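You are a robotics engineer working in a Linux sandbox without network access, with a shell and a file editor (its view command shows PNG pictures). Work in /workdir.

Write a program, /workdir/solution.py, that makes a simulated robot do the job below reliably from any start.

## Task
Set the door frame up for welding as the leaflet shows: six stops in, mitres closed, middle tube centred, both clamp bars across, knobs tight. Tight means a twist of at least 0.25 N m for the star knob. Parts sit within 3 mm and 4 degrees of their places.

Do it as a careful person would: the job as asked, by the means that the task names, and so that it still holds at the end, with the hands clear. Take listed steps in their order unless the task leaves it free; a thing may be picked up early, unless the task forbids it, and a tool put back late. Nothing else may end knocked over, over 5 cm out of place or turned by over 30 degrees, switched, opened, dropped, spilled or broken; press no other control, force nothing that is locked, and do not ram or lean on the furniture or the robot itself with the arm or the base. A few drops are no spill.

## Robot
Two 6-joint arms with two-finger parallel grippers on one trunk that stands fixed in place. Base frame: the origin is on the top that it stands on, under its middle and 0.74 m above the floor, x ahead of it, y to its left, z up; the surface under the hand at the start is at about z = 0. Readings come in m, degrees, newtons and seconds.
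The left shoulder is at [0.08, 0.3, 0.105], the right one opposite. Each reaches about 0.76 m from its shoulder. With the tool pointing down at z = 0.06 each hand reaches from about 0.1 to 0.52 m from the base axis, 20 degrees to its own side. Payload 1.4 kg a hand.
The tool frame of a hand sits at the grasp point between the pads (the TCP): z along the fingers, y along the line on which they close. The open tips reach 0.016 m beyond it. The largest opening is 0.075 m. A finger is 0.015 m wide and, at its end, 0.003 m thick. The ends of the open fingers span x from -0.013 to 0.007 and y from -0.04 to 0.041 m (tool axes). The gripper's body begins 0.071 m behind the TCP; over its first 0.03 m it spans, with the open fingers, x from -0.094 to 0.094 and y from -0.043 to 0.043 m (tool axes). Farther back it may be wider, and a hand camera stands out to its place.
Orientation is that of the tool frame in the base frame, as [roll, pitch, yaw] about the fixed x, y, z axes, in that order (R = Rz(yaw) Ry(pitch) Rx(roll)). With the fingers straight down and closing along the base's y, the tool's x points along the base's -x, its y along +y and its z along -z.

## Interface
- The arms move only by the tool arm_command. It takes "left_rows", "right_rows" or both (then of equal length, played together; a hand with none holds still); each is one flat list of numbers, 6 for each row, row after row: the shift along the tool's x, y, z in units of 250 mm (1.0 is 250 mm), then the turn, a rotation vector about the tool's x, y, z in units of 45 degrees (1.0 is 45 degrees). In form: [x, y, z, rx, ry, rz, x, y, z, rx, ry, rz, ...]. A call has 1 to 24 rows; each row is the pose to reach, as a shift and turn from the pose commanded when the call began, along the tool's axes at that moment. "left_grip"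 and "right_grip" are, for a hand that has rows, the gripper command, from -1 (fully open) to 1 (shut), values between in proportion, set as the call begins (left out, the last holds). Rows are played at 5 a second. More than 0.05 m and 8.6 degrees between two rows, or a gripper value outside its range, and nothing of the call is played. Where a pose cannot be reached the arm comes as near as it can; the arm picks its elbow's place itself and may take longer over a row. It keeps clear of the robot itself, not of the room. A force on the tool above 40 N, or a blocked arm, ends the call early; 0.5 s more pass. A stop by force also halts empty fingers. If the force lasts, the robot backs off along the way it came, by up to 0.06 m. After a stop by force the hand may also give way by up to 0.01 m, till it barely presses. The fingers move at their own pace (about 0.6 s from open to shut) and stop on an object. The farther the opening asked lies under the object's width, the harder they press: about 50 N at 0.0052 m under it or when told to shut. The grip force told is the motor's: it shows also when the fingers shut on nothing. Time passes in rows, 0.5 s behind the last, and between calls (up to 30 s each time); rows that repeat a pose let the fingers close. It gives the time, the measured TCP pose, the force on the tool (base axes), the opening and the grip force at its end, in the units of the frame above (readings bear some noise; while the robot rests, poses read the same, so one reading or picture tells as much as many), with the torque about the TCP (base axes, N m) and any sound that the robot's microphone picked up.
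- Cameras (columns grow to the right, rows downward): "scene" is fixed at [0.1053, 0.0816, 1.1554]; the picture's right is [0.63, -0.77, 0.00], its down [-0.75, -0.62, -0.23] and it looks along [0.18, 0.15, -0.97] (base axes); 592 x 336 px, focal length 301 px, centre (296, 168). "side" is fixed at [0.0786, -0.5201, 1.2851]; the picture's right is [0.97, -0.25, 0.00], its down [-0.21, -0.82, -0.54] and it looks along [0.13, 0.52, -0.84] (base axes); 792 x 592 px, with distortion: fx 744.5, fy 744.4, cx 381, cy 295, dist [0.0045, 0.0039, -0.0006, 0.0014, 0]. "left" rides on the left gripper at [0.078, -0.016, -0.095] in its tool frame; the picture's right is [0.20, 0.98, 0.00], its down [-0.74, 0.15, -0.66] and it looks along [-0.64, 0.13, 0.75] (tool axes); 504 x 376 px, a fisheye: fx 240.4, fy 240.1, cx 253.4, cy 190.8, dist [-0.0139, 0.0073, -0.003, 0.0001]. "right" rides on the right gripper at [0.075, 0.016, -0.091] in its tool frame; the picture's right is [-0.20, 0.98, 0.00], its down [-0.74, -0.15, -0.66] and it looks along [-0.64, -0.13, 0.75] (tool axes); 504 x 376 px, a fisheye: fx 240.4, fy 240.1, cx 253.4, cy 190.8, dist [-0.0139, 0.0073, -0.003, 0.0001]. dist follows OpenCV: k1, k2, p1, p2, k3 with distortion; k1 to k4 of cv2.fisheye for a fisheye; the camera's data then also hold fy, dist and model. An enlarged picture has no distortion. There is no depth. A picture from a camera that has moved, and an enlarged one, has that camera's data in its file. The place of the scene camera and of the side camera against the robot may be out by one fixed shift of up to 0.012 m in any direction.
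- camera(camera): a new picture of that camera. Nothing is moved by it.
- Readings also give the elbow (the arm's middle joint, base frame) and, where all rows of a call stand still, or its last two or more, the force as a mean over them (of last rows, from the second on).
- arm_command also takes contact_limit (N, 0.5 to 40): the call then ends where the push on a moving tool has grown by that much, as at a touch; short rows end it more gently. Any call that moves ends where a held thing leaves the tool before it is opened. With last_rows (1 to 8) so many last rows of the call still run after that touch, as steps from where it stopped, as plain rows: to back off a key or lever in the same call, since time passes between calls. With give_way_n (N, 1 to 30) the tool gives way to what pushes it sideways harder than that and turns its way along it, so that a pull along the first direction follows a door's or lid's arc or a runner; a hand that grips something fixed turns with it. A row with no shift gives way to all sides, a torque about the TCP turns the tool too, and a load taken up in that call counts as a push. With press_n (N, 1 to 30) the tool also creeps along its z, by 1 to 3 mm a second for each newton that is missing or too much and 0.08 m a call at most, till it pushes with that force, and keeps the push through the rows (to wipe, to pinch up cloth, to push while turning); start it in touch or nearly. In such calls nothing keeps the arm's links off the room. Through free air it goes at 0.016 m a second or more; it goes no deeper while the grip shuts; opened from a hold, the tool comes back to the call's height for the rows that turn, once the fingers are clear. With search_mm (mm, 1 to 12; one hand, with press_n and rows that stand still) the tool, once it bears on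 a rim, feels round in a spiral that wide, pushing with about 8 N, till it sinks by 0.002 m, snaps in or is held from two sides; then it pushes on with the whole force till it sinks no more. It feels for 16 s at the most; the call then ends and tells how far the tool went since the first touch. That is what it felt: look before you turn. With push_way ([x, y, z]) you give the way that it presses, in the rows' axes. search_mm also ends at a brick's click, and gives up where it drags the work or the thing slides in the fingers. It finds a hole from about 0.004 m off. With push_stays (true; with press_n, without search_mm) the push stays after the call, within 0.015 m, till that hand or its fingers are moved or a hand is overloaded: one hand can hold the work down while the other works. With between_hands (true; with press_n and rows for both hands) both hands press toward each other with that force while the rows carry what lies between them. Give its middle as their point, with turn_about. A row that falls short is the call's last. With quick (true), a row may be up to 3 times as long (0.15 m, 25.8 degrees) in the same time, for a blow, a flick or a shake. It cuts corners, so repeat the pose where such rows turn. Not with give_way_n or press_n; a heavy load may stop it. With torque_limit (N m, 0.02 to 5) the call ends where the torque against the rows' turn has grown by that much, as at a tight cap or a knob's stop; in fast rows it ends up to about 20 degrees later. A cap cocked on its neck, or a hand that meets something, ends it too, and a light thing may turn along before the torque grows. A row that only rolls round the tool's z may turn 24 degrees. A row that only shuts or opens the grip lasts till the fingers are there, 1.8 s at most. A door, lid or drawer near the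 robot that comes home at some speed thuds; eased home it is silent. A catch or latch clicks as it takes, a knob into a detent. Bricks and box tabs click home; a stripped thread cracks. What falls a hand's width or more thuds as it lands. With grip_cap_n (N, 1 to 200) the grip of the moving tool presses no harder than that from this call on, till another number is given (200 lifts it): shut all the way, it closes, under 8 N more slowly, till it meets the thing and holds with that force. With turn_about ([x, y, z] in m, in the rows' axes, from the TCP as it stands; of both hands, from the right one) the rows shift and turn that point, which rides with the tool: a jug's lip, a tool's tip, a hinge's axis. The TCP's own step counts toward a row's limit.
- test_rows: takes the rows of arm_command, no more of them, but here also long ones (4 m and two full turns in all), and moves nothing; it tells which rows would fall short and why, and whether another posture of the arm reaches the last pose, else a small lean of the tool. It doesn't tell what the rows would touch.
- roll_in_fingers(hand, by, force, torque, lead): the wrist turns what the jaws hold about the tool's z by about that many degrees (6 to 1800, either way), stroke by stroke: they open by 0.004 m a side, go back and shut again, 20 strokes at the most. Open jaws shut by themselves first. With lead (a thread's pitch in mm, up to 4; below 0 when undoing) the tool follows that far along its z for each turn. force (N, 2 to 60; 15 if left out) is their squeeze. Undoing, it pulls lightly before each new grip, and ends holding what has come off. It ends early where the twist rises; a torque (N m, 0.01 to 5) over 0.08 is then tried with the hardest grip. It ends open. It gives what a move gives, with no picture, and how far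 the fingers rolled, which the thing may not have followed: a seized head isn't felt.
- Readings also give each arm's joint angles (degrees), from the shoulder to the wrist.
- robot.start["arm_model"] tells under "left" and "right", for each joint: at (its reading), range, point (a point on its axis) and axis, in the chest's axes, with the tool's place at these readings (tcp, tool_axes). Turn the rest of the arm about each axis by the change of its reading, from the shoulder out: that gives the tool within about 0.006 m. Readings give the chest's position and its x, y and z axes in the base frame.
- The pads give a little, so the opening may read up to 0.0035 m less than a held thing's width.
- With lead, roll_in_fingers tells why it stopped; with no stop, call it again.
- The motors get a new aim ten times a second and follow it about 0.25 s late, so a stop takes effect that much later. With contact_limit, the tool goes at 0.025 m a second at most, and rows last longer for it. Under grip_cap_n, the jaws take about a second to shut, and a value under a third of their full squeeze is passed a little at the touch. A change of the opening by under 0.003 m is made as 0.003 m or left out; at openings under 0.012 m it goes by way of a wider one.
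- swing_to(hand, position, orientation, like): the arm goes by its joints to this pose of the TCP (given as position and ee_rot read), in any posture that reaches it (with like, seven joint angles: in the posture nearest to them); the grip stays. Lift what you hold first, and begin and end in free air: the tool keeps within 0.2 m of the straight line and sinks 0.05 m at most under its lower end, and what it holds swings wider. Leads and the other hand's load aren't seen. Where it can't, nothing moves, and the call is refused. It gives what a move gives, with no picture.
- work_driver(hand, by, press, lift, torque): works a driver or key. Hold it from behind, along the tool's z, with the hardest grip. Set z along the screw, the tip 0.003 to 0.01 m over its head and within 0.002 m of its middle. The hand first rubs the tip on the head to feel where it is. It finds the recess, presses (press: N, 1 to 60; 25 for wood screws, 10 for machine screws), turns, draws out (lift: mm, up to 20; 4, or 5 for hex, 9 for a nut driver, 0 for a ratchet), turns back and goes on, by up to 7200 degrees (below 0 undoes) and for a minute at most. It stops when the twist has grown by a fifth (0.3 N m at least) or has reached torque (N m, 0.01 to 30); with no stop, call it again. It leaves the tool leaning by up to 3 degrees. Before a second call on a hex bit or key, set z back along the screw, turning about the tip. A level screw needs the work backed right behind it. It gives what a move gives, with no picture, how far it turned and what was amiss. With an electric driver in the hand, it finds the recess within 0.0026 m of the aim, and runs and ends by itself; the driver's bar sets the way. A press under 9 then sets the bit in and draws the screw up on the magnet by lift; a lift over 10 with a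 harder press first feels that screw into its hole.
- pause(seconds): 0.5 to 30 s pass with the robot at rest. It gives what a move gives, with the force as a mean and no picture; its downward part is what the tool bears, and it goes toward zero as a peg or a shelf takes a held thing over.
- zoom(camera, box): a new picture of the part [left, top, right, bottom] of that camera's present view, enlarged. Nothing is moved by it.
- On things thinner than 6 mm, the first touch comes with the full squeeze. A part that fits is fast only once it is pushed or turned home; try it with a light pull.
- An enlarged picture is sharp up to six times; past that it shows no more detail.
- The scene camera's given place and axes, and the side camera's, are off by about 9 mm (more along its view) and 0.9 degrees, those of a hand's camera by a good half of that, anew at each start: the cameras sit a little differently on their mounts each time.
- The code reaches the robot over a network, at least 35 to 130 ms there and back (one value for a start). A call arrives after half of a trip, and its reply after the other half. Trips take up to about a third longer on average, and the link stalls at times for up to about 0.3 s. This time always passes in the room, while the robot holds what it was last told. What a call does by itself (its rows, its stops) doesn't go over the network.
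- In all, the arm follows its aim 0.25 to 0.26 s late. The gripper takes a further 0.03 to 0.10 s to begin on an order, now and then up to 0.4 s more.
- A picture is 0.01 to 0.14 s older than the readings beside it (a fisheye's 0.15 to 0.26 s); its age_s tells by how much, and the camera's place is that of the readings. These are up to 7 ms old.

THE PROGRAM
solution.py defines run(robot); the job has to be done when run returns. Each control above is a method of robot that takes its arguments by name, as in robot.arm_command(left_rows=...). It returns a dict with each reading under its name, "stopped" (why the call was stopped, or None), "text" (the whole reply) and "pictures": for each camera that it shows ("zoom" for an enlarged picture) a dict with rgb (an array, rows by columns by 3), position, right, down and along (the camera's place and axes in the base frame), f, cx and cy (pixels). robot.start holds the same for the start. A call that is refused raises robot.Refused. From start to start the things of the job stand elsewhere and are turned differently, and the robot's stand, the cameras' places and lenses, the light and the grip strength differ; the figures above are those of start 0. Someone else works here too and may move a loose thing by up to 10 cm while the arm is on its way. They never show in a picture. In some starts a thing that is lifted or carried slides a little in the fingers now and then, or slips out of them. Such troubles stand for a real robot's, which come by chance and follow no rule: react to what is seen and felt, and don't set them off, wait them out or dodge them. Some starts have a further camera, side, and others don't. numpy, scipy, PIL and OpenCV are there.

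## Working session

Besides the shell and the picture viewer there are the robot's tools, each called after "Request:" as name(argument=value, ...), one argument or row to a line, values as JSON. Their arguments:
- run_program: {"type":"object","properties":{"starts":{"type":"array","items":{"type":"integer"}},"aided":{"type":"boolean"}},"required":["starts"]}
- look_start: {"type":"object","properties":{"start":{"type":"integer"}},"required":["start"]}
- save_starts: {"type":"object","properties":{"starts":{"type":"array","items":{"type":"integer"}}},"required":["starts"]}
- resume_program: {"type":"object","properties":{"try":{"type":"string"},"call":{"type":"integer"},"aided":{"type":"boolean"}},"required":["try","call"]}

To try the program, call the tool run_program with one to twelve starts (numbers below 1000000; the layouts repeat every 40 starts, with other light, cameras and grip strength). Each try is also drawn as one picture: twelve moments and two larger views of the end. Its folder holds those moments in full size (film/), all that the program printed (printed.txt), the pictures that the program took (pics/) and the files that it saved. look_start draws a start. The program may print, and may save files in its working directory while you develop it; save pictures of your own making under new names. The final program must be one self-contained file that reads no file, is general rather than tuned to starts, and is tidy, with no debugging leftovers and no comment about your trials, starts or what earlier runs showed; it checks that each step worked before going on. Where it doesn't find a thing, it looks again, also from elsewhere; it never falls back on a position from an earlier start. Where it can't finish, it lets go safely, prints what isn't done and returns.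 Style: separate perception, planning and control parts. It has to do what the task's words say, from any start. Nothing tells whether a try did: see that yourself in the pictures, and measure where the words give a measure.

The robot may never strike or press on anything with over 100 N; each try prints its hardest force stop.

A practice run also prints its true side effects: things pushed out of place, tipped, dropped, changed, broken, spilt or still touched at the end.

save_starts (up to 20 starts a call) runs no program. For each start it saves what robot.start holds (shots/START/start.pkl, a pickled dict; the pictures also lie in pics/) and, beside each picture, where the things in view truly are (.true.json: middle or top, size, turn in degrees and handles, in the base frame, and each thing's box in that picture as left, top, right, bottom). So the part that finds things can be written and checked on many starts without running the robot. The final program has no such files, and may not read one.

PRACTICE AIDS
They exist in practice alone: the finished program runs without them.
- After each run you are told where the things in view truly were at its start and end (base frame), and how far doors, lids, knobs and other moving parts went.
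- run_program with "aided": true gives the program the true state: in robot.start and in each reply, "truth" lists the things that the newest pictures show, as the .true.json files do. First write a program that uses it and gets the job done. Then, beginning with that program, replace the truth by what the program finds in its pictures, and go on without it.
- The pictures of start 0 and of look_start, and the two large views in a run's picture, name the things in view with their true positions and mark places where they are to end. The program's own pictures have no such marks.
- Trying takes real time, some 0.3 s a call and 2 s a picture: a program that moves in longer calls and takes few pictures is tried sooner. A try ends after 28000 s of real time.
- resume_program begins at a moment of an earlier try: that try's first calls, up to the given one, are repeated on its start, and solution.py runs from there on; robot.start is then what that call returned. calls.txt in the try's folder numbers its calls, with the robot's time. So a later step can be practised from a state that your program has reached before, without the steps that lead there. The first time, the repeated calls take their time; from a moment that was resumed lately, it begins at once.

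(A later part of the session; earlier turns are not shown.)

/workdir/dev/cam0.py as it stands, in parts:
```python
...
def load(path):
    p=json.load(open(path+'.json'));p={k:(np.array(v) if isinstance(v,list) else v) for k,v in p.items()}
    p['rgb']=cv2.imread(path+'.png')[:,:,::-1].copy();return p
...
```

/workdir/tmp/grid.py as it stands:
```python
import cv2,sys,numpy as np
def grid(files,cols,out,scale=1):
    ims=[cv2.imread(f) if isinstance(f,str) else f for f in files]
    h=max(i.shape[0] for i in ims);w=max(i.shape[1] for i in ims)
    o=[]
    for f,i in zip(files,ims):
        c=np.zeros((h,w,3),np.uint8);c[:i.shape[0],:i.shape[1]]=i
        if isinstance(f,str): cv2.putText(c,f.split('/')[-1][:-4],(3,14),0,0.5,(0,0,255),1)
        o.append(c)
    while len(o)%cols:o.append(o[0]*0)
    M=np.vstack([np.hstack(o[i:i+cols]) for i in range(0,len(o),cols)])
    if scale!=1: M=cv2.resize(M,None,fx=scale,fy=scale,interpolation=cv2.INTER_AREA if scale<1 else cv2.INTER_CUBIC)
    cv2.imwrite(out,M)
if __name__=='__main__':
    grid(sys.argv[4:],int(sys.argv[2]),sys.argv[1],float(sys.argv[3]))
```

```bash
cd /workdir && cat src/32_plate.py src/34_survey.py
```

```text
# ---- the plate and the rack

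def dark_spots(view, z):
    """Pixels at the middles of dark round spots that have the size of a plate hole on the level z."""
    light = cv2.GaussianBlur(view.rgb.max(2).astype(np.float32), (0, 0), 0.8)
    span = int(0.03 * view.focal[0] / max(view.eye[2] - z, 0.1)) | 1
    around = cv2.morphologyEx(light, cv2.MORPH_CLOSE, np.ones((span, span), np.uint8))
    outlines, _ = cv2.findContours((light < 0.55 * around).astype(np.uint8), cv2.RETR_LIST, cv2.CHAIN_APPROX_NONE)
    spots = []
    for outline in (o[:, 0] for o in outlines if len(o) >= 10):
        points = view.on_level(outline, z)
        middle = (points.min(0) + points.max(0)) / 2
        radius = norm(points - middle)
        if 4.5 * MM < radius.mean() < 11 * MM and radius.std() < 0.17 * radius.mean() and view.shows(outline).all():
            spots.append(view.pixels(middle))
    return np.array(spots).reshape(-1, 2)


def nearest(points, holes):
    distance = norm(points[:, None, :2] - holes[:, :2])
    return distance.argmin(1), distance.min(1)


def find_holes(points, holes):
    """The pose at which most of a pattern of holes falls on the points, or None. Its x points away from the robot."""
    gaps, best, found = points[:, None] - points, 0.6 * len(holes), None
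    for i, j in np.argwhere(abs(norm(gaps) - norm(holes[1] - holes[0])) < 2.5 * MM)[:60]:
        for quarter in (0, 90):
            yaw = (heading(gaps[i, j]) + quarter + 90) % 180 - 90
            for place in pose(points[i]) @ turn(Z, yaw) @ pose(-holes):
                score = np.maximum(1 - (nearest(apply(place, holes), points)[1] / (9 * MM)) ** 4, 0).sum()
                if score > best:
                    best, found = score, place
    return found


def find_drilled(view, shape, holes, level, others=()):
    """The plate or the rack, found by its holes and fitted by its edges; None if it does not show."""
    points = view.on_level(dark_spots(view, level), level)
    place = find_holes(points[clearance(points - MM * Z, others) > 0] if len(points) else points, holes)
    if place is None:
        return None
    place, share = fit_body(Body(shape, place), [view], [3 * MM, 3 * MM, 0, 0, 0, 1.5], others)
    return Body(shape, place) if share > 0.35 else None


def align_on_plate(views, world, shift, swing, others=(), search=False):
    """Corrects the views' common camera by the plate's edges. Returns the correction and the share of edges found."""
    place, share = fit_body(world.plate, views, [shift] * 3 + [swing] * 3,
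                            [*world.bodies(world.plate), *others], search=search)
    fix = world.plate.pose @ inverse(place)
    for view in views:
        view.camera = fix @ view.camera
    return fix, share


def match_holes(view, plate):
    """Turns and shifts a hand camera that may be several degrees out until the holes it sees fit the plate."""
    spots, start, holes = dark_spots(view, PLATE_TOP), view.camera, apply(plate, HOLES)
    points = view.on_level(spots, PLATE_TOP)
    near = nearest(points, holes)[1] < 0.04
    spots, points = spots[near], points[near]
    best, found = 7, None
    for seed in np.argsort(norm(points - view.eye))[:3]:
        for hole in holes[norm(holes - points[seed]) < 0.055]:
            camera = view.camera = pose(hole - points[seed]) @ start
            for reach, tolerance in ((0.08, 0.016), (0.13, 0.012), (0.5, 0.008), (0.5, 0.004)):
                seen = view.on_level(spots, PLATE_TOP)
                index, distance = nearest(seen, holes)
                good = (distance < tolerance) & (norm(seen - hole) < reach)

                def misses(x):
                    view.camera = camera @ small_move(x)
                    return (view.pixels(holes[index[good]]) - spots[good]).ravel()

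                robust_solve(misses, [0.01] * 3 + [0.06] * 3, 3, rounds=3)
                camera = view.camera
            score = good.sum() - 20 * norm(camera[:3, 3] - start[:3, 3])
            if score > best:
                best, found = score, camera
    view.camera = start if found is None else found
    return found is not None


def calibrate(model, sightings, rest):
    """Fits an arm's joint zeros, its foot and its camera's mount to where its camera was seen to be.

    A sighting holds joint angles and the camera's pose. The TCP is taken to be nearly
    as read at the joint angles rest. Returns the usual miss, in spreads.
    """
    q, cameras = map(np.array, zip(*sightings))
    mount = model.mount

    def misses(x):
        model.zero, model.foot, model.mount = x[:6], pose(x[6:9]), mount @ small_move(x[9:])
        errors = as_step(inverse(model.tool(q) @ model.mount) @ cameras) / np.repeat([0.8 * MM, np.radians(0.2)], 3)
        return np.r_[errors.ravel(), (model.tool(rest) - tool_pose(model.hand, rest))[:3, 3] / 0.015]

    spread = [1, 0.7, 0.8, 2.5, 2, 2] + [0.015] * 3 + [3.5 * MM] * 3 + [np.radians(0.4)] * 3
    return np.median(abs(robust_solve(misses, spread, 2.5, rounds=12)))


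# ---- finding things on the table

def ramp(values, start, end):
    return np.clip((values - start) / (end - start), 0, 1).astype(np.float32)


class TableMap:
    """A view laid flat on a level just over the table, with its colours told apart against the wood's."""
    CELL, LEVEL = 2 * MM, 0.02
    LOW, HIGH = np.array([-0.1, -1.05]), np.array([0.95, 1.05])

    def __init__(self, view, table):
        self.view = view
        xs, ys = (np.arange(low, high, self.CELL) for low, high in zip(self.LOW, self.HIGH))
        self.points = at_height(lattice(xs, ys), self.LEVEL).reshape(len(xs), len(ys), 3)
        pixels = view.pixels(self.points)
        self.seen = view.shows(pixels) & (angle_between(view.eye - self.points, Z) < 65)
        tone = np.log(sample(cv2.GaussianBlur(view.rgb.astype(np.float32), (0, 0), 0.8), pixels) + 8)
        tone = tone @ np.array([[1, 0, 1 / 3], [-1, 1, 1 / 3], [0, -1, 1 / 3]], np.float32)
        self.on_table = self.inside(table) & self.seen
        usual = np.median(tone[self.on_table], 0) if self.on_table.any() else 0
        self.red, self.yellow, self.light = np.moveaxis(tone - usual, -1, 0)
        self.wood = self.seen & (abs(self.red) < 0.07) & (abs(self.yellow) < 0.1)

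    def inside(self, outline):
        cells = np.clip((outline[:, :2] - self.LOW) / self.CELL, -1e4, 1e4)[:, ::-1].round().astype(np.int32)
        return cv2.fillConvexPoly(np.zeros(self.seen.shape, np.uint8), cv2.convexHull(cells), 1) > 0

    def covered_by(self, bodies):
        """The cells that show the bodies."""
        eye, covered = self.view.eye, np.zeros_like(self.seen)
        for body in bodies:
            for solid in body.shape.solids:
                rays = apply(body.pose, solid.corners) - eye
                covered |= self.inside(eye + rays * (self.LEVEL - eye[2]) / np.minimum(rays[:, 2:], -0.02))
        return covered

    def colour(self, name, plate):
        """How much each cell has of a colour. Steel and dark things on the plate show only by their brightness."""
        if name == 'brass':
            return ramp(self.yellow, 0.08, 0.22)
        if name == 'red':
            return ramp(self.red, 0.15, 0.3)
        grey, on_plate = ramp(self.yellow, -0.08, -0.17) * ramp(self.red, 0.05, -0.03), self.covered_by([plate])
        lighter = self.light - (np.median(self.light[on_plate & self.seen]) if (on_plate & self.seen).any() else 0)
        if name == 'steel':
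            return grey * np.where(on_plate, ramp(lighter, 0.05, 0.25), ramp(self.light, -0.45, -0.15))
        return grey * np.where(on_plate, ramp(lighter, -0.08, -0.25), ramp(self.light, 0.05, -0.15))

    def match(self, values, patches, yaws):
        """Correlates cell values with weighted oblongs at several yaws. Returns the best score and yaw of each cell."""
        half = int(max(abs(outline).max() for outline, _ in patches) * 1.1 / self.CELL) + 12
        scores = np.full(values.shape, -1, np.float32)
        best = np.zeros_like(scores)
        for yaw in yaws:
            kernel = np.zeros((2 * half + 1, 2 * half + 1), np.float32)
            for outline, weight in patches:
                corners = (apply(turn(Z, yaw), at_height(outline, 0))[:, 1::-1] / self.CELL + half) * 16
                patch = cv2.fillConvexPoly(0 * kernel, corners.round().astype(np.int32), 1, shift=4)
                kernel += weight * patch / patch.sum()
            score = cv2.filter2D(values, -1, kernel, borderType=cv2.BORDER_CONSTANT)
            best, scores = np.where(score > scores, yaw, best), np.maximum(score, scores)
        return scores, best


def find_table(flat, plate):
    """The outline of the wood round the plate."""
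    wood = cv2.morphologyEx(flat.wood.astype(np.uint8), cv2.MORPH_OPEN, np.ones((9, 9), np.uint8))
    _, labels = cv2.connectedComponents(wood)
    near = (norm(flat.points - plate.position) < 0.35) & (wood > 0)
    cells = np.isin(labels, np.flatnonzero(np.bincount(labels[near]) > 1000))
    points = flat.view.on_level(flat.view.pixels(flat.points[cells]), 0)
    return cv2.convexHull(points[:, :2].astype(np.float32))[:, 0].astype(float)


def find_leaflet(flat, world):
    """The leaflet, by the lower edge of its board on the wood; None if it does not show."""
    paper = np.where(flat.covered_by(world.bodies()) | ~flat.seen, 0.3, ~flat.wood).astype(np.float32)
    patches = [(oblong(5, 45, -200, 200), 1), (oblong(-30, -15, -200, 200), -0.4),
               (oblong(-15, 10, 220, 240), -0.3), (oblong(-15, 10, -240, -220), -0.3)]
    scores, yaws = flat.match(paper, [(outline * MM, weight) for outline, weight in patches], np.arange(-40, 41, 2.5))
    cell = np.unravel_index((scores * flat.on_table * (flat.points[..., 0] > 0.3)).argmax(), scores.shape)
    leaflet = Body(LEAFLET, pose(at_height(flat.points[cell][:2], 0)) @ turn(Z, yaws[cell]))
    leaflet.pose, _ = fit_body(leaflet, [flat.view], [8 * MM, 8 * MM, 0, 0, 0, 1.5], world.bodies())
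    return leaflet if scores[cell] > 0.55 else None


def identify(kind, views, point, yaw, world, others):
    """Tries each way that a part may lie at a point seen in the views. Returns the best part and its share of edges."""
    eye, level = views[0].eye, world.level_under(point)
    best, found = 0, (None, 0)
    for index, (rest, turns) in enumerate(kind.rests):
        spot = eye + (point - eye) * (level + rest[2, 3] + 6 * MM - eye[2]) / (point[2] - eye[2])
        for extra in turns:
            part = Part(kind, pose([spot[0], spot[1], level]) @ turn(Z, yaw + extra) @ rest)
            swing = 10 if len(turns) > 2 else 2.5 * (kind is not STOP)
            part.pose, share = fit_body(part, views, [4 * MM, 4 * MM, 0.5 * MM, 0, 0, swing], others)
            if share - 0.08 * bool(index) > best:
                best, found = share - 0.08 * bool(index), (part, share)
    return found


def find_parts(flat, world, kind, count, others):
    """Up to count parts of a kind that are not yet in the world, the surest first."""
    free = flat.on_table & ~flat.covered_by([*others, *world.bodies(world.plate)])
    values = flat.colour(kind.colour, world.plate) * free
    x, y = kind.patch / 2 - MM
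    gap, rim = (12 * MM if x > y else 5 * MM), 5 * MM
    patches = [(oblong(-x, x, -y, y), 1), (oblong(x + gap, x + gap + rim, -y, y), -0.35),
               (oblong(-x - gap - rim, -x - gap, -y, y), -0.35),
               (oblong(-x, x, y + rim, y + 2 * rim), -0.25), (oblong(-x, x, -y - 2 * rim, -y - rim), -0.25)]
    scores, yaws = flat.match(values, patches, np.arange(0, 180, 4) if x > y else (0, 45))
    found = []
    for _ in range(count + 3):
        cell = np.unravel_index(scores.argmax(), scores.shape)
        if scores[cell] < 0.25:
            break
        part, share = identify(kind, [flat.view], flat.points[cell], yaws[cell], world, [*others, *world.bodies()])
        if share > 0.45:
            found.append((share + scores[cell], part))
        around = oblong(-x - 2 * y, x + 2 * y, -2 * y, 2 * y) if x > y else ring(2 * y)
        scores[flat.inside(apply(pose(flat.points[cell]) @ turn(Z, yaws[cell]), at_height(around, 0)))] = 0
    return [part for _, part in sorted(found, key=lambda entry: -entry[0])[:count]]
```

```bash
cd /workdir && cat dev/old_control.py dev/lib.py dev/tsurvey.py dev/e7.py
```

```text
# ======================================================================================
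# Control
# ======================================================================================

class Arm:
    """Drives one arm by its joints and makes up for their friction, backlash and zero errors.

    A joint trails its command by a lag that depends on the way it last moved, and the link
    trails the motor by the backlash. Joint angles in and out of this class are the true ones.
    """
    LAG = np.array([[-0.42, -1.25, -1.40, -1.35, -1.0, -0.75], [0.42, 1.15, 0.90, 1.30, 1.0, 0.75]])
    BACKLASH = np.array([0.21, 0.06, 0.02, 0.12, 0.14, 0.07])
    BREAKAWAY = np.array([0.25, 0.35, 0.30, 0.35, 0.30, 0.25])   # what a pulse needs beyond the lag
    REST = 0.75                                                 # share of the lag kept at rest
    ROW_SHIFT, ROW_TURN = 0.042, np.radians(7.8)

    def __init__(self, robot, hand):
        self.robot, self.hand = robot, hand
        self.zero = np.zeros(6)             # true minus read joint angles
        self.mount = None                   # the camera in the tool frame
        self.lag = self.LAG.copy()
        self.breakaway = np.tile(self.BREAKAWAY, (2, 1))
        self.way = np.ones(6)
        self.opening = FULL_OPENING
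        self._take(robot.start)
        self.command = None

    # ---- state

    def _take(self, reply):
        rotation = Rotation.from_euler('xyz', reply[self.hand + '_ee_rot'], degrees=True).as_matrix()
        self.read_pose = pose(reply[self.hand + '_position'], rotation)
        self.read = joint_angles(self.hand, self.read_pose)
        if not np.isfinite(self.read).all():
            self.read = np.delete(np.array(reply[self.hand + '_joint angles'], float), 2)
        self.width = reply[self.hand + '_width']
        self.force = np.array(reply[self.hand + '_force'])
        self.reply = reply

    @property
    def q(self):
        return self.read + self.zero - self.BACKLASH * self.way

    @property
    def tool(self):
        return tool_pose(self.hand, self.q)

    def _load(self, q):
        """How the friction scales with the posture: the shoulder's grows with the reach."""
        scale = np.ones(6)
        scale[1] = 0.5 + 0.66 * np.sin(np.radians(q[1])) + 0.35 * np.sin(np.radians(q[1] + q[2] - ELBOW_BEND))
        return np.maximum(scale, 0.5)

    def _lag(self, q, way):
        return np.where(way > 0, self.lag[1], self.lag[0]) * self._load(q)

    def _command_for(self, q, way, share=1.0):
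        return q - self.zero + self.BACKLASH * way + share * self._lag(q, way)

    # ---- calls

    def anchor(self):
        """Gives the arm an absolute command, from which the relative rows count. Needs free air."""
        q = np.clip(self.read, JOINT_MIN + 1, JOINT_MAX - 1)
        T = tool_pose(self.hand, q)
        self._take(self.robot.swing_to(
            hand=self.hand, position=T[:3, 3].tolist(), like=np.insert(q, 2, 0).tolist(),
            orientation=Rotation.from_matrix(T[:3, :3]).as_euler('xyz', degrees=True).tolist()))
        self.command = q

    def _play(self, commands, **options):
        """Plays joint commands as rows, split where a row or a call would be too long."""
        joints = [self.command]
        for q in np.clip(commands, JOINT_MIN + 0.3, JOINT_MAX - 0.3):
            for count in itertools.count(1):
                between = np.linspace(joints[-1], q, count + 1)
                T = tool_pose(self.hand, between)
                steps = as_step(inverse(T[:-1]) @ T[1:])
                if norm(steps[:, :3]).max() < self.ROW_SHIFT and norm(steps[:, 3:]).max() < self.ROW_TURN:
                    break
            joints += list(between[1:])
        joints = np.array(joints[1:])
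        for batch in np.array_split(joints, -(-len(joints) // 18)):
            steps = as_step(inverse(tool_pose(self.hand, self.command)) @ tool_pose(self.hand, batch))
            rows = steps / np.repeat([0.25, np.pi / 4], 3)
            self._take(self.robot.arm_command(**{self.hand + '_rows': rows.ravel().tolist()}, **options))
            self.command = batch[-1]
            if self.reply['stopped']:
                self.command = self.read.copy()
                raise Stopped(self.reply['stopped'])

    # ---- moves

    def follow(self, path, free=True):
        """Moves through joint angles; in free air the joints' lags are learnt from the outcome."""
        last, command, commands = self.q, self.command, []
        for q in path:
            moving = abs(q - last) > 0.08
            self.way = np.where(moving, np.sign(q - last), self.way)
            if not commands:
                commands.append(np.where(moving, self._command_for(last, self.way, self.REST), command))
            command = np.where(moving, self._command_for(q, self.way), command)
            commands.append(command)
            travel, last = abs(q - last), np.where(moving, q, last)
        self._play(commands + [command])
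        if free:
            seen = (self.command - self.read) / self._load(self.read)
            for joint in np.flatnonzero(travel > 0.6):
                side = int(self.way[joint] > 0)
                usual = self.LAG[side, joint]
                self.lag[side, joint] += 0.3 * (np.clip(seen[joint], usual - 0.8, usual + 0.8) - self.lag[side, joint])

    def nudge(self, change):
        """Moves joints by fractions of a degree: a short pulse breaks each loose, friction stops it."""
        before, moving = self.q, change != 0
        self.way = np.where(moving, np.sign(change), self.way)
        side, joints = (self.way > 0).astype(int), np.arange(6)
        rest = np.where(moving, self._command_for(before, self.way, self.REST), self.command)
        pulse = self._command_for(before + 1.2 * change, self.way) + self.way * self.breakaway[side, joints]
        after = self._command_for(before + change, self.way, self.REST)
        self._play([rest, np.where(moving, pulse, rest), np.where(moving, after, rest)])
        short = (change - (self.q - before)) * self.way
        self.breakaway[side, joints] += moving * np.clip(0.6 * short, -0.15, 0.15)
        self.breakaway = np.clip(self.breakaway, -0.3, 1.2)

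    def settle(self, target, point=None, shift=0.5 * MM, lean=0.5, spin=0.3, rounds=14):
        """Brings the tool to a pose, judged at a point that rides with it. Tells whether it got there."""
        point = target[:3, 3] if point is None else point
        scale = np.array([shift, shift, 2 * shift, lean, lean, spin])
        for _ in range(rounds):
            wanted = target @ inverse(self.tool)
            here = apply(inverse(wanted), point[None])[0]
            error = np.r_[point - here, np.degrees(as_step(wanted)[3:])] / scale
            if max(norm(error[:2]), abs(error[2]), norm(error[3:5]), abs(error[5])) < 1:
                return True
            self.nudge(fewest_joints(jacobian(self.hand, self.q, here) / scale[:, None], error))
        return False

    def set_opening(self, opening, rows=3, **options):
        self.opening = float(np.clip(opening, 0, FULL_OPENING))
        self._play([self.command] * rows, **{self.hand + '_grip': 1 - 2 * self.opening / FULL_OPENING}, **options)


class Stopped(Trouble):
    """The robot ended a move early."""


def fewest_joints(J, error):
    """Joint changes that take most of an error away, using no more joints than pays."""
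    best = (np.inf, None)
    for used in itertools.product((False, True), repeat=6):
        part = J * used
        change = np.linalg.solve(part.T @ part + 0.5 * np.eye(6), part.T @ error)
        cost = ((error - part @ change) ** 2).sum() + 0.25 * sum(used) + 0.5 * change @ change
        if any(used) and cost < best[0]:
            best = (cost, change)
    return best[1]


import glob,sys,pickle
sys.path.insert(0,'/workdir/tmp')
from grid import grid
for _f in sorted(glob.glob('/workdir/src/*.py')): exec(compile(open(_f).read(),_f,'exec'))
np.set_printoptions(linewidth=200,suppress=True,precision=2)
def overlay(view,bodies,others=(),k=1,crop=True,col=(0,0,255),size=500):
    im=view.rgb[:,:,::-1].copy();P=[view.pixels(visible_marks(b,view,[o for o in others if o is not b])[0]) for b in bodies]
    P=np.concatenate(P);lo=np.zeros(2)
    if crop and len(P):
        c=(P.min(0)+P.max(0))/2;r=np.ptp(P,axis=0).max()/2+12;lo=c-r;k=size/(2*r)
        im=cv2.warpAffine(im,np.array([[k,0,-lo[0]*k],[0,k,-lo[1]*k]]),(size,size),flags=cv2.INTER_CUBIC)
    elif k!=1: im=cv2.warpAffine(im,np.array([[k,0,0],[0,k,0.]]),tuple(int(v*k) for v in view.size),flags=cv2.INTER_CUBIC)
    for p in (P-lo)*k: cv2.circle(im,tuple((p*16).round().astype(int).tolist()),12,col,-1,cv2.LINE_AA,4)
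    return im
def label(im,t):
    cv2.putText(im,t,(3,14),0,0.5,(0,0,0),3);cv2.putText(im,t,(3,14),0,0.5,(255,255,255),1);return im
exec(open('/workdir/dev/lib.py').read())
import time
NAMES={'round stop':STOP,'long frame tube':LONG_TUBE,'short frame tube':SHORT_TUBE,'middle tube':MIDDLE_TUBE,'clamp bar':BAR,'star knob':KNOB}
ims=[]
for f in sorted(glob.glob('/workdir/runs/01[23]_*/d.pkl')):
    D=pickle.load(open(f,'rb'));v=View(stitch(*D['scene'],3));t0=time.time()
    w=World(find_drilled(v,PLATE,HOLES,PLATE_TOP).pose)
    fix,s=align_on_plate([v],w,.01,.6,search=True)
    w.rack=find_drilled(v,RACK,RACK_HOLES,RACK_TOP,[w.plate])
    flat=TableMap(v,w.table);w.table=find_table(flat,w.plate);flat=TableMap(v,w.table);w.leaflet=find_leaflet(flat,w)
    arms=[ArmModel(h,None).trunk(np.array([-135,20,75,75,90,0.])) for h in HANDS];t1=time.time()
    for kind,seats in STEPS: w.parts+=find_parts(flat,w,kind,len(seats),arms)
    T=[t for t in D['truth2'] if t['name'] in NAMES];A=[];B=[]
    for t in T:
        c=[p for p in w.parts if p.kind is NAMES[t['name']] and norm(p.position[:2]-t['centre'][:2])<.04]
        if not c: print('missing',t);continue
        p=min(c,key=lambda p:norm(p.position[:2]-t['centre'][:2]));A.append(p.position);B.append(t['centre'])
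        if abs(p.position[2]-t['centre'][2])>.003: print('wrong rest',t)
    A=np.array(A)[:,:2]@[1,1j];B=np.array(B)[:,:2]@[1,1j];r=((B-B.mean())*(A-A.mean()).conj()).sum();r/=abs(r);e=abs((A-A.mean())*r+B.mean()-B)*1e3
    print(f[-13:-6],len(w.parts),'share %.2f'%s,'rack',w.rack and (inverse(w.plate.pose)@w.rack.pose)[:2,3]*1e3,'err',np.median(e).round(1),e.max().round(1),'t %.1f %.1f'%(t1-t0,time.time()-t1))
    im=overlay(v,[b for b in w.bodies() if b is not POLE],crop=False);cv2.polylines(im,[v.pixels(at_height(w.table,0)).astype(np.int32)],True,(255,0,0),2);ims.append(im)
grid(ims,2,'/workdir/tmp/a.png',.5)
def zoom(robot,cam,view,points,pad=0):
    px=view.pixels(points);lo=np.clip(px.min(0)-pad,0,view.size-8);hi=np.clip(px.max(0)+pad,lo+8,view.size)
    return robot.zoom(camera=cam,box=[*map(float,lo),*map(float,hi)])['pictures']['zoom']
def mosaic(robot,cam,k=3):
    base=View(robot.camera(camera=cam)['pictures'][cam]);w,h=base.size
    big=cv2.resize(base.rgb,None,fx=k,fy=k,interpolation=cv2.INTER_CUBIC);tiles=[]
    for i,j in itertools.product(range(k),repeat=2):
        tiles.append(robot.zoom(camera=cam,box=[float(v) for v in(w*i/k,h*j/k,w*(i+1)/k,h*(j+1)/k)])['pictures']['zoom'])
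    return base.picture,tiles
def run(robot):
    import pickle
    out=open('o.txt','w');np.set_printoptions(linewidth=200,suppress=True,precision=2)
    arms=[Arm(robot,h) for h in HANDS];D=dict(truth=robot.start['truth'],close=[],cal=[])
    for a in arms:
        a.anchor();q=a.q.copy();q[1:]=PARKED[1:];a.follow([q,PARKED])
    D['scene']=mosaic(robot,'scene')
    r=robot.camera(camera='side');D['side']=r['pictures']['side'];D['truth2']=r['truth']
    base=View(D['scene'][0])
    plate=find_plate(View(zoom(robot,'scene',base,at_height([[.2,-.45],[.5,.45],[.2,.45],[.5,-.45]],.02))))
    print(plate[:3,3],heading(plate[:3,0]),file=out)
    S=[];rng=np.random.default_rng(0)
    for a in arms:
        h=a.hand;eye=View(robot.start['pictures'][h]);M=inverse(pose(robot.start[h+'_position'],Rotation.from_euler('xyz',robot.start[h+'_ee_rot'],degrees=True).as_matrix()))@eye.given
        n=4000
        q=np.stack([rng.uniform(-40,70,n),rng.uniform(0,55,n),rng.uniform(40,110,n),rng.uniform(35,84,n),rng.uniform(62,118,n),rng.uniform(-100,100,n)],1)
        T=tool_pose(h,q);C=T@M;aim=plate[:3,3]-C[:,:3,3]
        good=(T[:,2,3]>.115)&(T[:,2,3]<.2)&(T[:,0,3]<.45)&(T[:,0,3]>.2)&(angle_between(T[:,:3,2],-Z)<35)&(angle_between(aim,(C@turn(X,15))[:,:3,2])<24)
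        d=norm(aim);good&=d<max(.27,np.sort(d[good])[min(good.sum()-1,25)])
        q=q[good];pick=[0]
        for i in range(9): pick.append(norm((q[:,None]-q[pick])/[1,1,1,1,.7,2]).min(1).argmax())
        q=q[pick];q=q[np.argsort(q[:,5])]
        u=PARKED.copy();u[0]=0;a.follow([u])
        for k in q:
            a.follow([k]);eye.camera=a.read_pose@M
            p=zoom(robot,h,eye,apply(plate,HOLES),12);v=View(p)
            m=match_holes(v,plate);c=align_on_plate(v,plate,.02,5) if m else 0
            D['cal'].append((h,a.q,inverse(a.read_pose)@v.given,p))
            print(h,k,m,c,np.array(getattr(v,'rim_fit',0)),file=out)
            if c>=8:S.append((h,a.q,inverse(a.read_pose)@v.given,inverse(plate)@v.camera))
        a.follow([u,PARKED]);a.eye=eye;a.M=M
    plate,e=calibrate(arms,S,plate);D['plate']=plate
    print(plate[:3,3]*1e3,heading(plate[:3,0]),e,[(a.zero,(a.mount-a.M)[:3,3]*1e3) for a in arms],file=out)
    things={(t['name'],tuple(t['centre'])):t for t in D['truth']+D['truth2'] if 'leaflet' not in t['name']}
    for a in arms:
        h=a.hand;u=PARKED.copy();u[0]=0;a.follow([u])
        for t in sorted(things.values(),key=lambda t:t['centre'][1]):
            c=np.array(t['centre'])
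            if (c[1]>0)!=(h=='left'):continue
            az=heading(c-arm_foot(h))
            T=np.array([pose([c[0],c[1],.085])@turn(Z,az)@turn(Y,-l)@turn(Z,y)@TOOL_DOWN for l in(0,15,30,40) for y in rng.uniform(-90,90,6)])
            q=joint_angles(h,T);g=joint_room(q)>3
            if not g.any() or norm((c-arm_foot(h))[:2])<.17:continue
            q=q[g][0];v=u.copy();v[0]=q[0];v[5]=q[5];w=u.copy();w[0]=a.q[0];w[5]=a.q[5]
            a.follow([w,v,q]);a.eye.camera=a.tool@a.mount
            R=max(t['size'])/2+.02
            p=zoom(robot,h,a.eye,c+at_height(ring(R,12),0))
            D['close'].append(dict(h=h,t=t,tool=a.tool,cam=a.eye.camera,pic=p,wide=robot.camera(camera=h)['pictures'][h]))
        w=u.copy();w[0]=a.q[0];a.follow([w,PARKED])
    pickle.dump(D,open('d.pkl','wb'))
```

View /workdir/start0/pics/000_side.png

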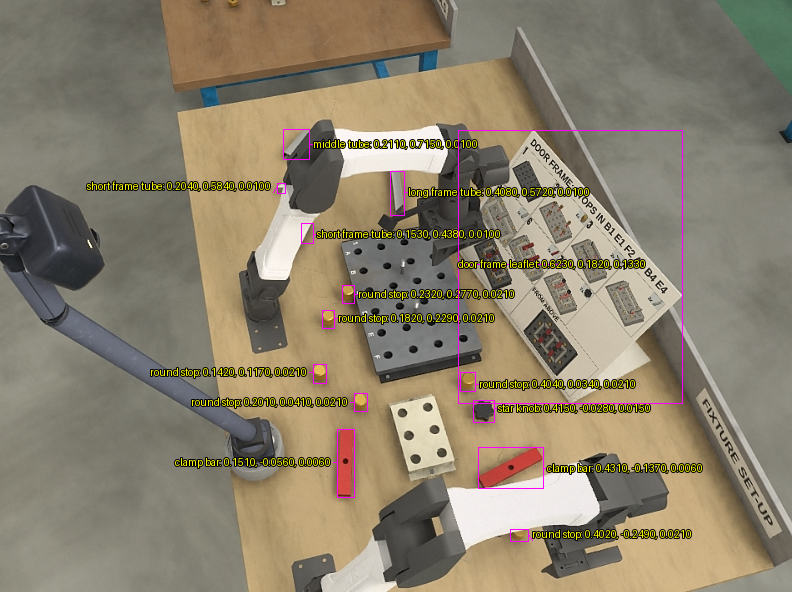

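```bash
cd /workdir && head -c 3500 tmp/truth.txt; ls shots/0 shots/0/pics runs/014*; cat tmp/grid.py; python3 -c "
import json,glob
for f in glob.glob('shots/0/**/*scene.true.json',recursive=True): print(json.dumps(json.load(open(f)))[:2500])"
```

```text
--- 0 16
   clamp bar [0.151, -0.056, 0.006] [0.024, 0.12, 0.012] 165.0 0 [0.0, 0.012] 
   clamp bar [0.431, -0.137, 0.006] [0.024, 0.12, 0.012] 103.0 0 [0.0, 0.012] 
   door frame leaflet [0.623, 0.182, 0.133] [0.42, 0.193, 0.265] -76.0 0 [0.0, 0.265] 
   long frame tube [0.408, 0.572, 0.01] [0.224, 0.02, 0.02] -100.0 0 [0.0, 0.02] 
   long frame tube [0.567, 0.555, 0.01] [0.224, 0.02, 0.02] -35.0 0 [0.0, 0.02] 
   middle tube [0.211, 0.715, 0.01] [0.084, 0.02, 0.02] -134.0 0 [0.0, 0.02] 
   round stop [0.142, 0.117, 0.021] [0.024, 0.024, 0.041] 77.0 0 [0.0, 0.041] 
   round stop [0.182, 0.229, 0.021] [0.024, 0.024, 0.041] 52.0 0 [0.0, 0.041] 
   round stop [0.201, 0.041, 0.021] [0.024, 0.024, 0.041] 44.0 0 [0.0, 0.041] 
   round stop [0.232, 0.277, 0.021] [0.024, 0.024, 0.041] 131.0 0 [0.0, 0.041] 
   round stop [0.402, -0.249, 0.021] [0.024, 0.024, 0.041] -46.0 0 [0.0, 0.041] 
   round stop [0.404, 0.034, 0.021] [0.024, 0.024, 0.041] -169.0 0 [0.0, 0.041] 
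   short frame tube [0.153, 0.438, 0.01] [0.124, 0.02, 0.02] 52.0 0 [0.0, 0.02] 
   short frame tube [0.204, 0.584, 0.01] [0.124, 0.02, 0.02] -15.0 0 [0.0, 0.02] 
   star knob [0.234, -0.167, 0.015] [0.04, 0.036, 0.029] 164.0 0 [0.0, 0.029] 
   star knob [0.415, -0.028, 0.015] [0.04, 0.036, 0.029] 92.0 0 [0.0, 0.029] 
--- 1 16
   clamp bar [0.43, -0.257, 0.006] [0.024, 0.12, 0.012] -107.0 0 [0.0, 0.012] 
   clamp bar [0.454, -0.161, 0.006] [0.024, 0.12, 0.012] 116.0 0 [0.0, 0.012] 
   door frame leaflet [0.67, 0.0, 0.133] [0.42, 0.193, 0.265] -90.0 0 [0.0, 0.265] 
   long frame tube [0.392, 0.377, 0.01] [0.224, 0.02, 0.02] -88.0 0 [0.0, 0.02] 
   long frame tube [0.467, 0.415, 0.01] [0.224, 0.02, 0.02] 74.0 0 [0.0, 0.02] 
   middle tube [0.227, 0.479, 0.01] [0.084, 0.02, 0.02] -97.0 0 [0.0, 0.02] 
   round stop [0.177, -0.251, 0.021] [0.024, 0.024, 0.041] 174.0 0 [0.0, 0.041] 
   round stop [0.182, 0.116, 0.021] [0.024, 0.024, 0.041] -107.0 0 [0.0, 0.041] 
   round stop [0.183, -0.385, 0.021] [0.024, 0.024, 0.041] 55.0 0 [0.0, 0.041] 
   round stop [0.19, -0.206, 0.021] [0.024, 0.024, 0.041] -176.0 0 [0.0, 0.041] 
   round stop [0.316, -0.148, 0.012] [0.024, 0.024, 0.041] 1.0 90 [-0.005, 0.029] 
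   round stop [0.376, -0.376, 0.021] [0.024, 0.024, 0.041] 94.0 0 [0.0, 0.041] 
   short frame tube [0.156, 0.213, 0.01] [0.124, 0.02, 0.02] 56.0 0 [0.0, 0.02] 
   short frame tube [0.33, 0.32, 0.01] [0.124, 0.02, 0.02] -90.0 0 [0.0, 0.02] 
   star knob [0.446, -0.348, 0.015] [0.04, 0.036, 0.029] -135.0 0 [0.0, 0.029] 
   star knob [0.518, -0.343, 0.015] [0.04, 0.036, 0.029] -55.0 0 [0.0, 0.029] 
--- 2 16
   clamp bar [0.456, -0.247, 0.006] [0.024, 0.12, 0.012] 21.0 0 [0.0, 0.012] 
   clamp bar [0.586, -0.292, 0.006] [0.024, 0.12, 0.012] 44.0 0 [0.0, 0.012] 
   door frame leaflet [0.67, 0.034, 0.133] [0.42, 0.193, 0.265] -87.0 0 [0.0, 0.265] 
   long frame tube [0.379, 0.3, 0.01] [0.224, 0.02, 0.02] -89.0 0 [0.0, 0.02] 
   long frame tube [0.45, 0.332, 0.01] [0.224, 0.02, 0.02] 102.0 0 [0.0, 0.02] 
   middle tube [0.178, 0.333, 0.01] [0.084, 0.02, 0.02] -48.0 0 [0.0, 0.02] 
   round stop [0.088, -0.116, 0.021] [0.024, 0.024, 0.041] -110.0 0 [0.0, 0.041] 
   round stop [0.154, 0.007, 0.021] [0.024, 0.024, 0.041] 120.0 0 [0.0, 0.041] 
   round stop [0.188, 0.065, 0.021] [0.024, 0.024, 0.041] -74.0 0 [0.0, 0.041] 
   round stop [0.206, -0.288, 0.021] [0.024, 0.024, 0.041] -35.0 0 [0.0, 0.041] 
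   round stop [0.218, -0.355, 0.021] [0.024, 0.024, 0.041] 75.0 0 [0.0, 0.041] 
   round stop [0.293,runs/014_start12:
calls.txt
d.pkl
film
film.png
pics
printed.txt
solution.py

runs/014_start25:
calls.txt
d.pkl
film
film.png
pics
printed.txt
solution.py

shots/0:
pics
start.pkl

shots/0/pics:
000_left.json
000_left.png
000_left.true.json
000_right.json
000_right.png
000_right.true.json
000_scene.json
000_scene.png
000_scene.true.json
000_side.json
000_side.png
000_side.true.json
import cv2,sys,numpy as np
def grid(files,cols,out,scale=1):
    ims=[cv2.imread(f) if isinstance(f,str) else f for f in files]
    h=max(i.shape[0] for i in ims);w=max(i.shape[1] for i in ims)
    o=[]
    for f,i in zip(files,ims):
        c=np.zeros((h,w,3),np.uint8);c[:i.shape[0],:i.shape[1]]=i
        if isinstance(f,str): cv2.putText(c,f.split('/')[-1][:-4],(3,14),0,0.5,(0,0,255),1)
        o.append(c)
    while len(o)%cols:o.append(o[0]*0)
    M=np.vstack([np.hstack(o[i:i+cols]) for i in range(0,len(o),cols)])
    if scale!=1: M=cv2.resize(M,None,fx=scale,fy=scale,interpolation=cv2.INTER_AREA if scale<1 else cv2.INTER_CUBIC)
    cv2.imwrite(out,M)
if __name__=='__main__':
    grid(sys.argv[4:],int(sys.argv[2]),sys.argv[1],float(sys.argv[3]))
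{"time_s": 0.0, "things": [{"name": "round stop", "centre": [0.201, 0.041, 0.021], "size": [0.024, 0.024, 0.041], "yaw": 44.0, "tilt": 0, "foot_top_z": [0.0, 0.041], "box": [319, 219, 326, 226]}, {"name": "round stop", "centre": [0.232, 0.277, 0.021], "size": [0.024, 0.024, 0.041], "yaw": 131.0, "tilt": 0, "foot_top_z": [0.0, 0.041], "box": [275, 173, 281, 180]}, {"name": "round stop", "centre": [0.182, 0.229, 0.021], "size": [0.024, 0.024, 0.041], "yaw": 52.0, "tilt": 0, "foot_top_z": [0.0, 0.041], "box": [276, 191, 283, 198]}, {"name": "round stop", "centre": [0.404, 0.034, 0.021], "size": [0.024, 0.024, 0.041], "yaw": -169.0, "tilt": 0, "foot_top_z": [0.0, 0.041], "box": [353, 178, 360, 185]}, {"name": "round stop", "centre": [0.142, 0.117, 0.021], "size": [0.024, 0.024, 0.041], "yaw": 77.0, "tilt": 0, "foot_top_z": [0.0, 0.041], "box": [293, 219, 299, 226]}, {"name": "round stop", "centre": [0.402, -0.249, 0.021], "size": [0.024, 0.024, 0.041], "yaw": -46.0, "tilt": 0, "foot_top_z": [0.0, 0.041], "box": [414, 226, 423, 233]}, {"name": "long frame tube", "centre": [0.567, 0.555, 0.01], "size": [0.224, 0.02, 0.02], "yaw": -35.0, "tilt": 0, "foot_top_z": [0.0, 0.02], "box": [253, 66, 305, 85]}, {"name": "long frame tube", "centre": [0.408, 0.572, 0.01], "size": [0.224, 0.02, 0.02], "yaw": -100.0, "tilt": 0, "foot_top_z": [0.0, 0.02], "box": [231, 82, 267, 121]}, {"name": "short frame tube", "centre": [0.153, 0.438, 0.01], "size": [0.124, 0.02, 0.02], "yaw": 52.0, "tilt": 0, "foot_top_z": [0.0, 0.02], "box": [229, 152, 238, 182]}, {"name": "short frame tube", "centre": [0.204, 0.584, 0.01], "size": [0.124, 0.02, 0.02], "yaw": -15.0, "tilt": 0, "foot_top_z": [0.0, 0.02], "box": [202, 127, 229, 147]}, {"name": "middle tube", "centre": [0.211, 0.715, 0.01], "size": [0.084,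 0.02, 0.02], "yaw": -134.0, "tilt": 0, "foot_top_z": [0.0, 0.02], "box": [188, 104, 195, 126]}, {"name": "clamp bar", "centre": [0.151, -0.056, 0.006], "size": [0.024, 0.12, 0.012], "yaw": 165.0, "tilt": 0, "foot_top_z": [0.0, 0.012], "box": [322, 235, 347, 266]}, {"name": "clamp bar", "centre": [0.431, -0.137, 0.006], "size": [0.024, 0.12, 0.012], "yaw": 103.0, "tilt": 0, "foot_top_z": [0.0, 0.012], "box": [387, 189, 405, 221]}, {"name": "star knob", "centre": [0.234, -0.167, 0.015], "size": [0.04, 0.036, 0.029], "yaw": 164.0, "tilt": 0, "foot_top_z": [0.0, 0.029], "box": [368, 246, 379, 258]}, {"name": "star knob", "centre": [0.415, -0.028, 0.015], "size": [0.04, 0.036, 0.029], "yaw": 92.
```

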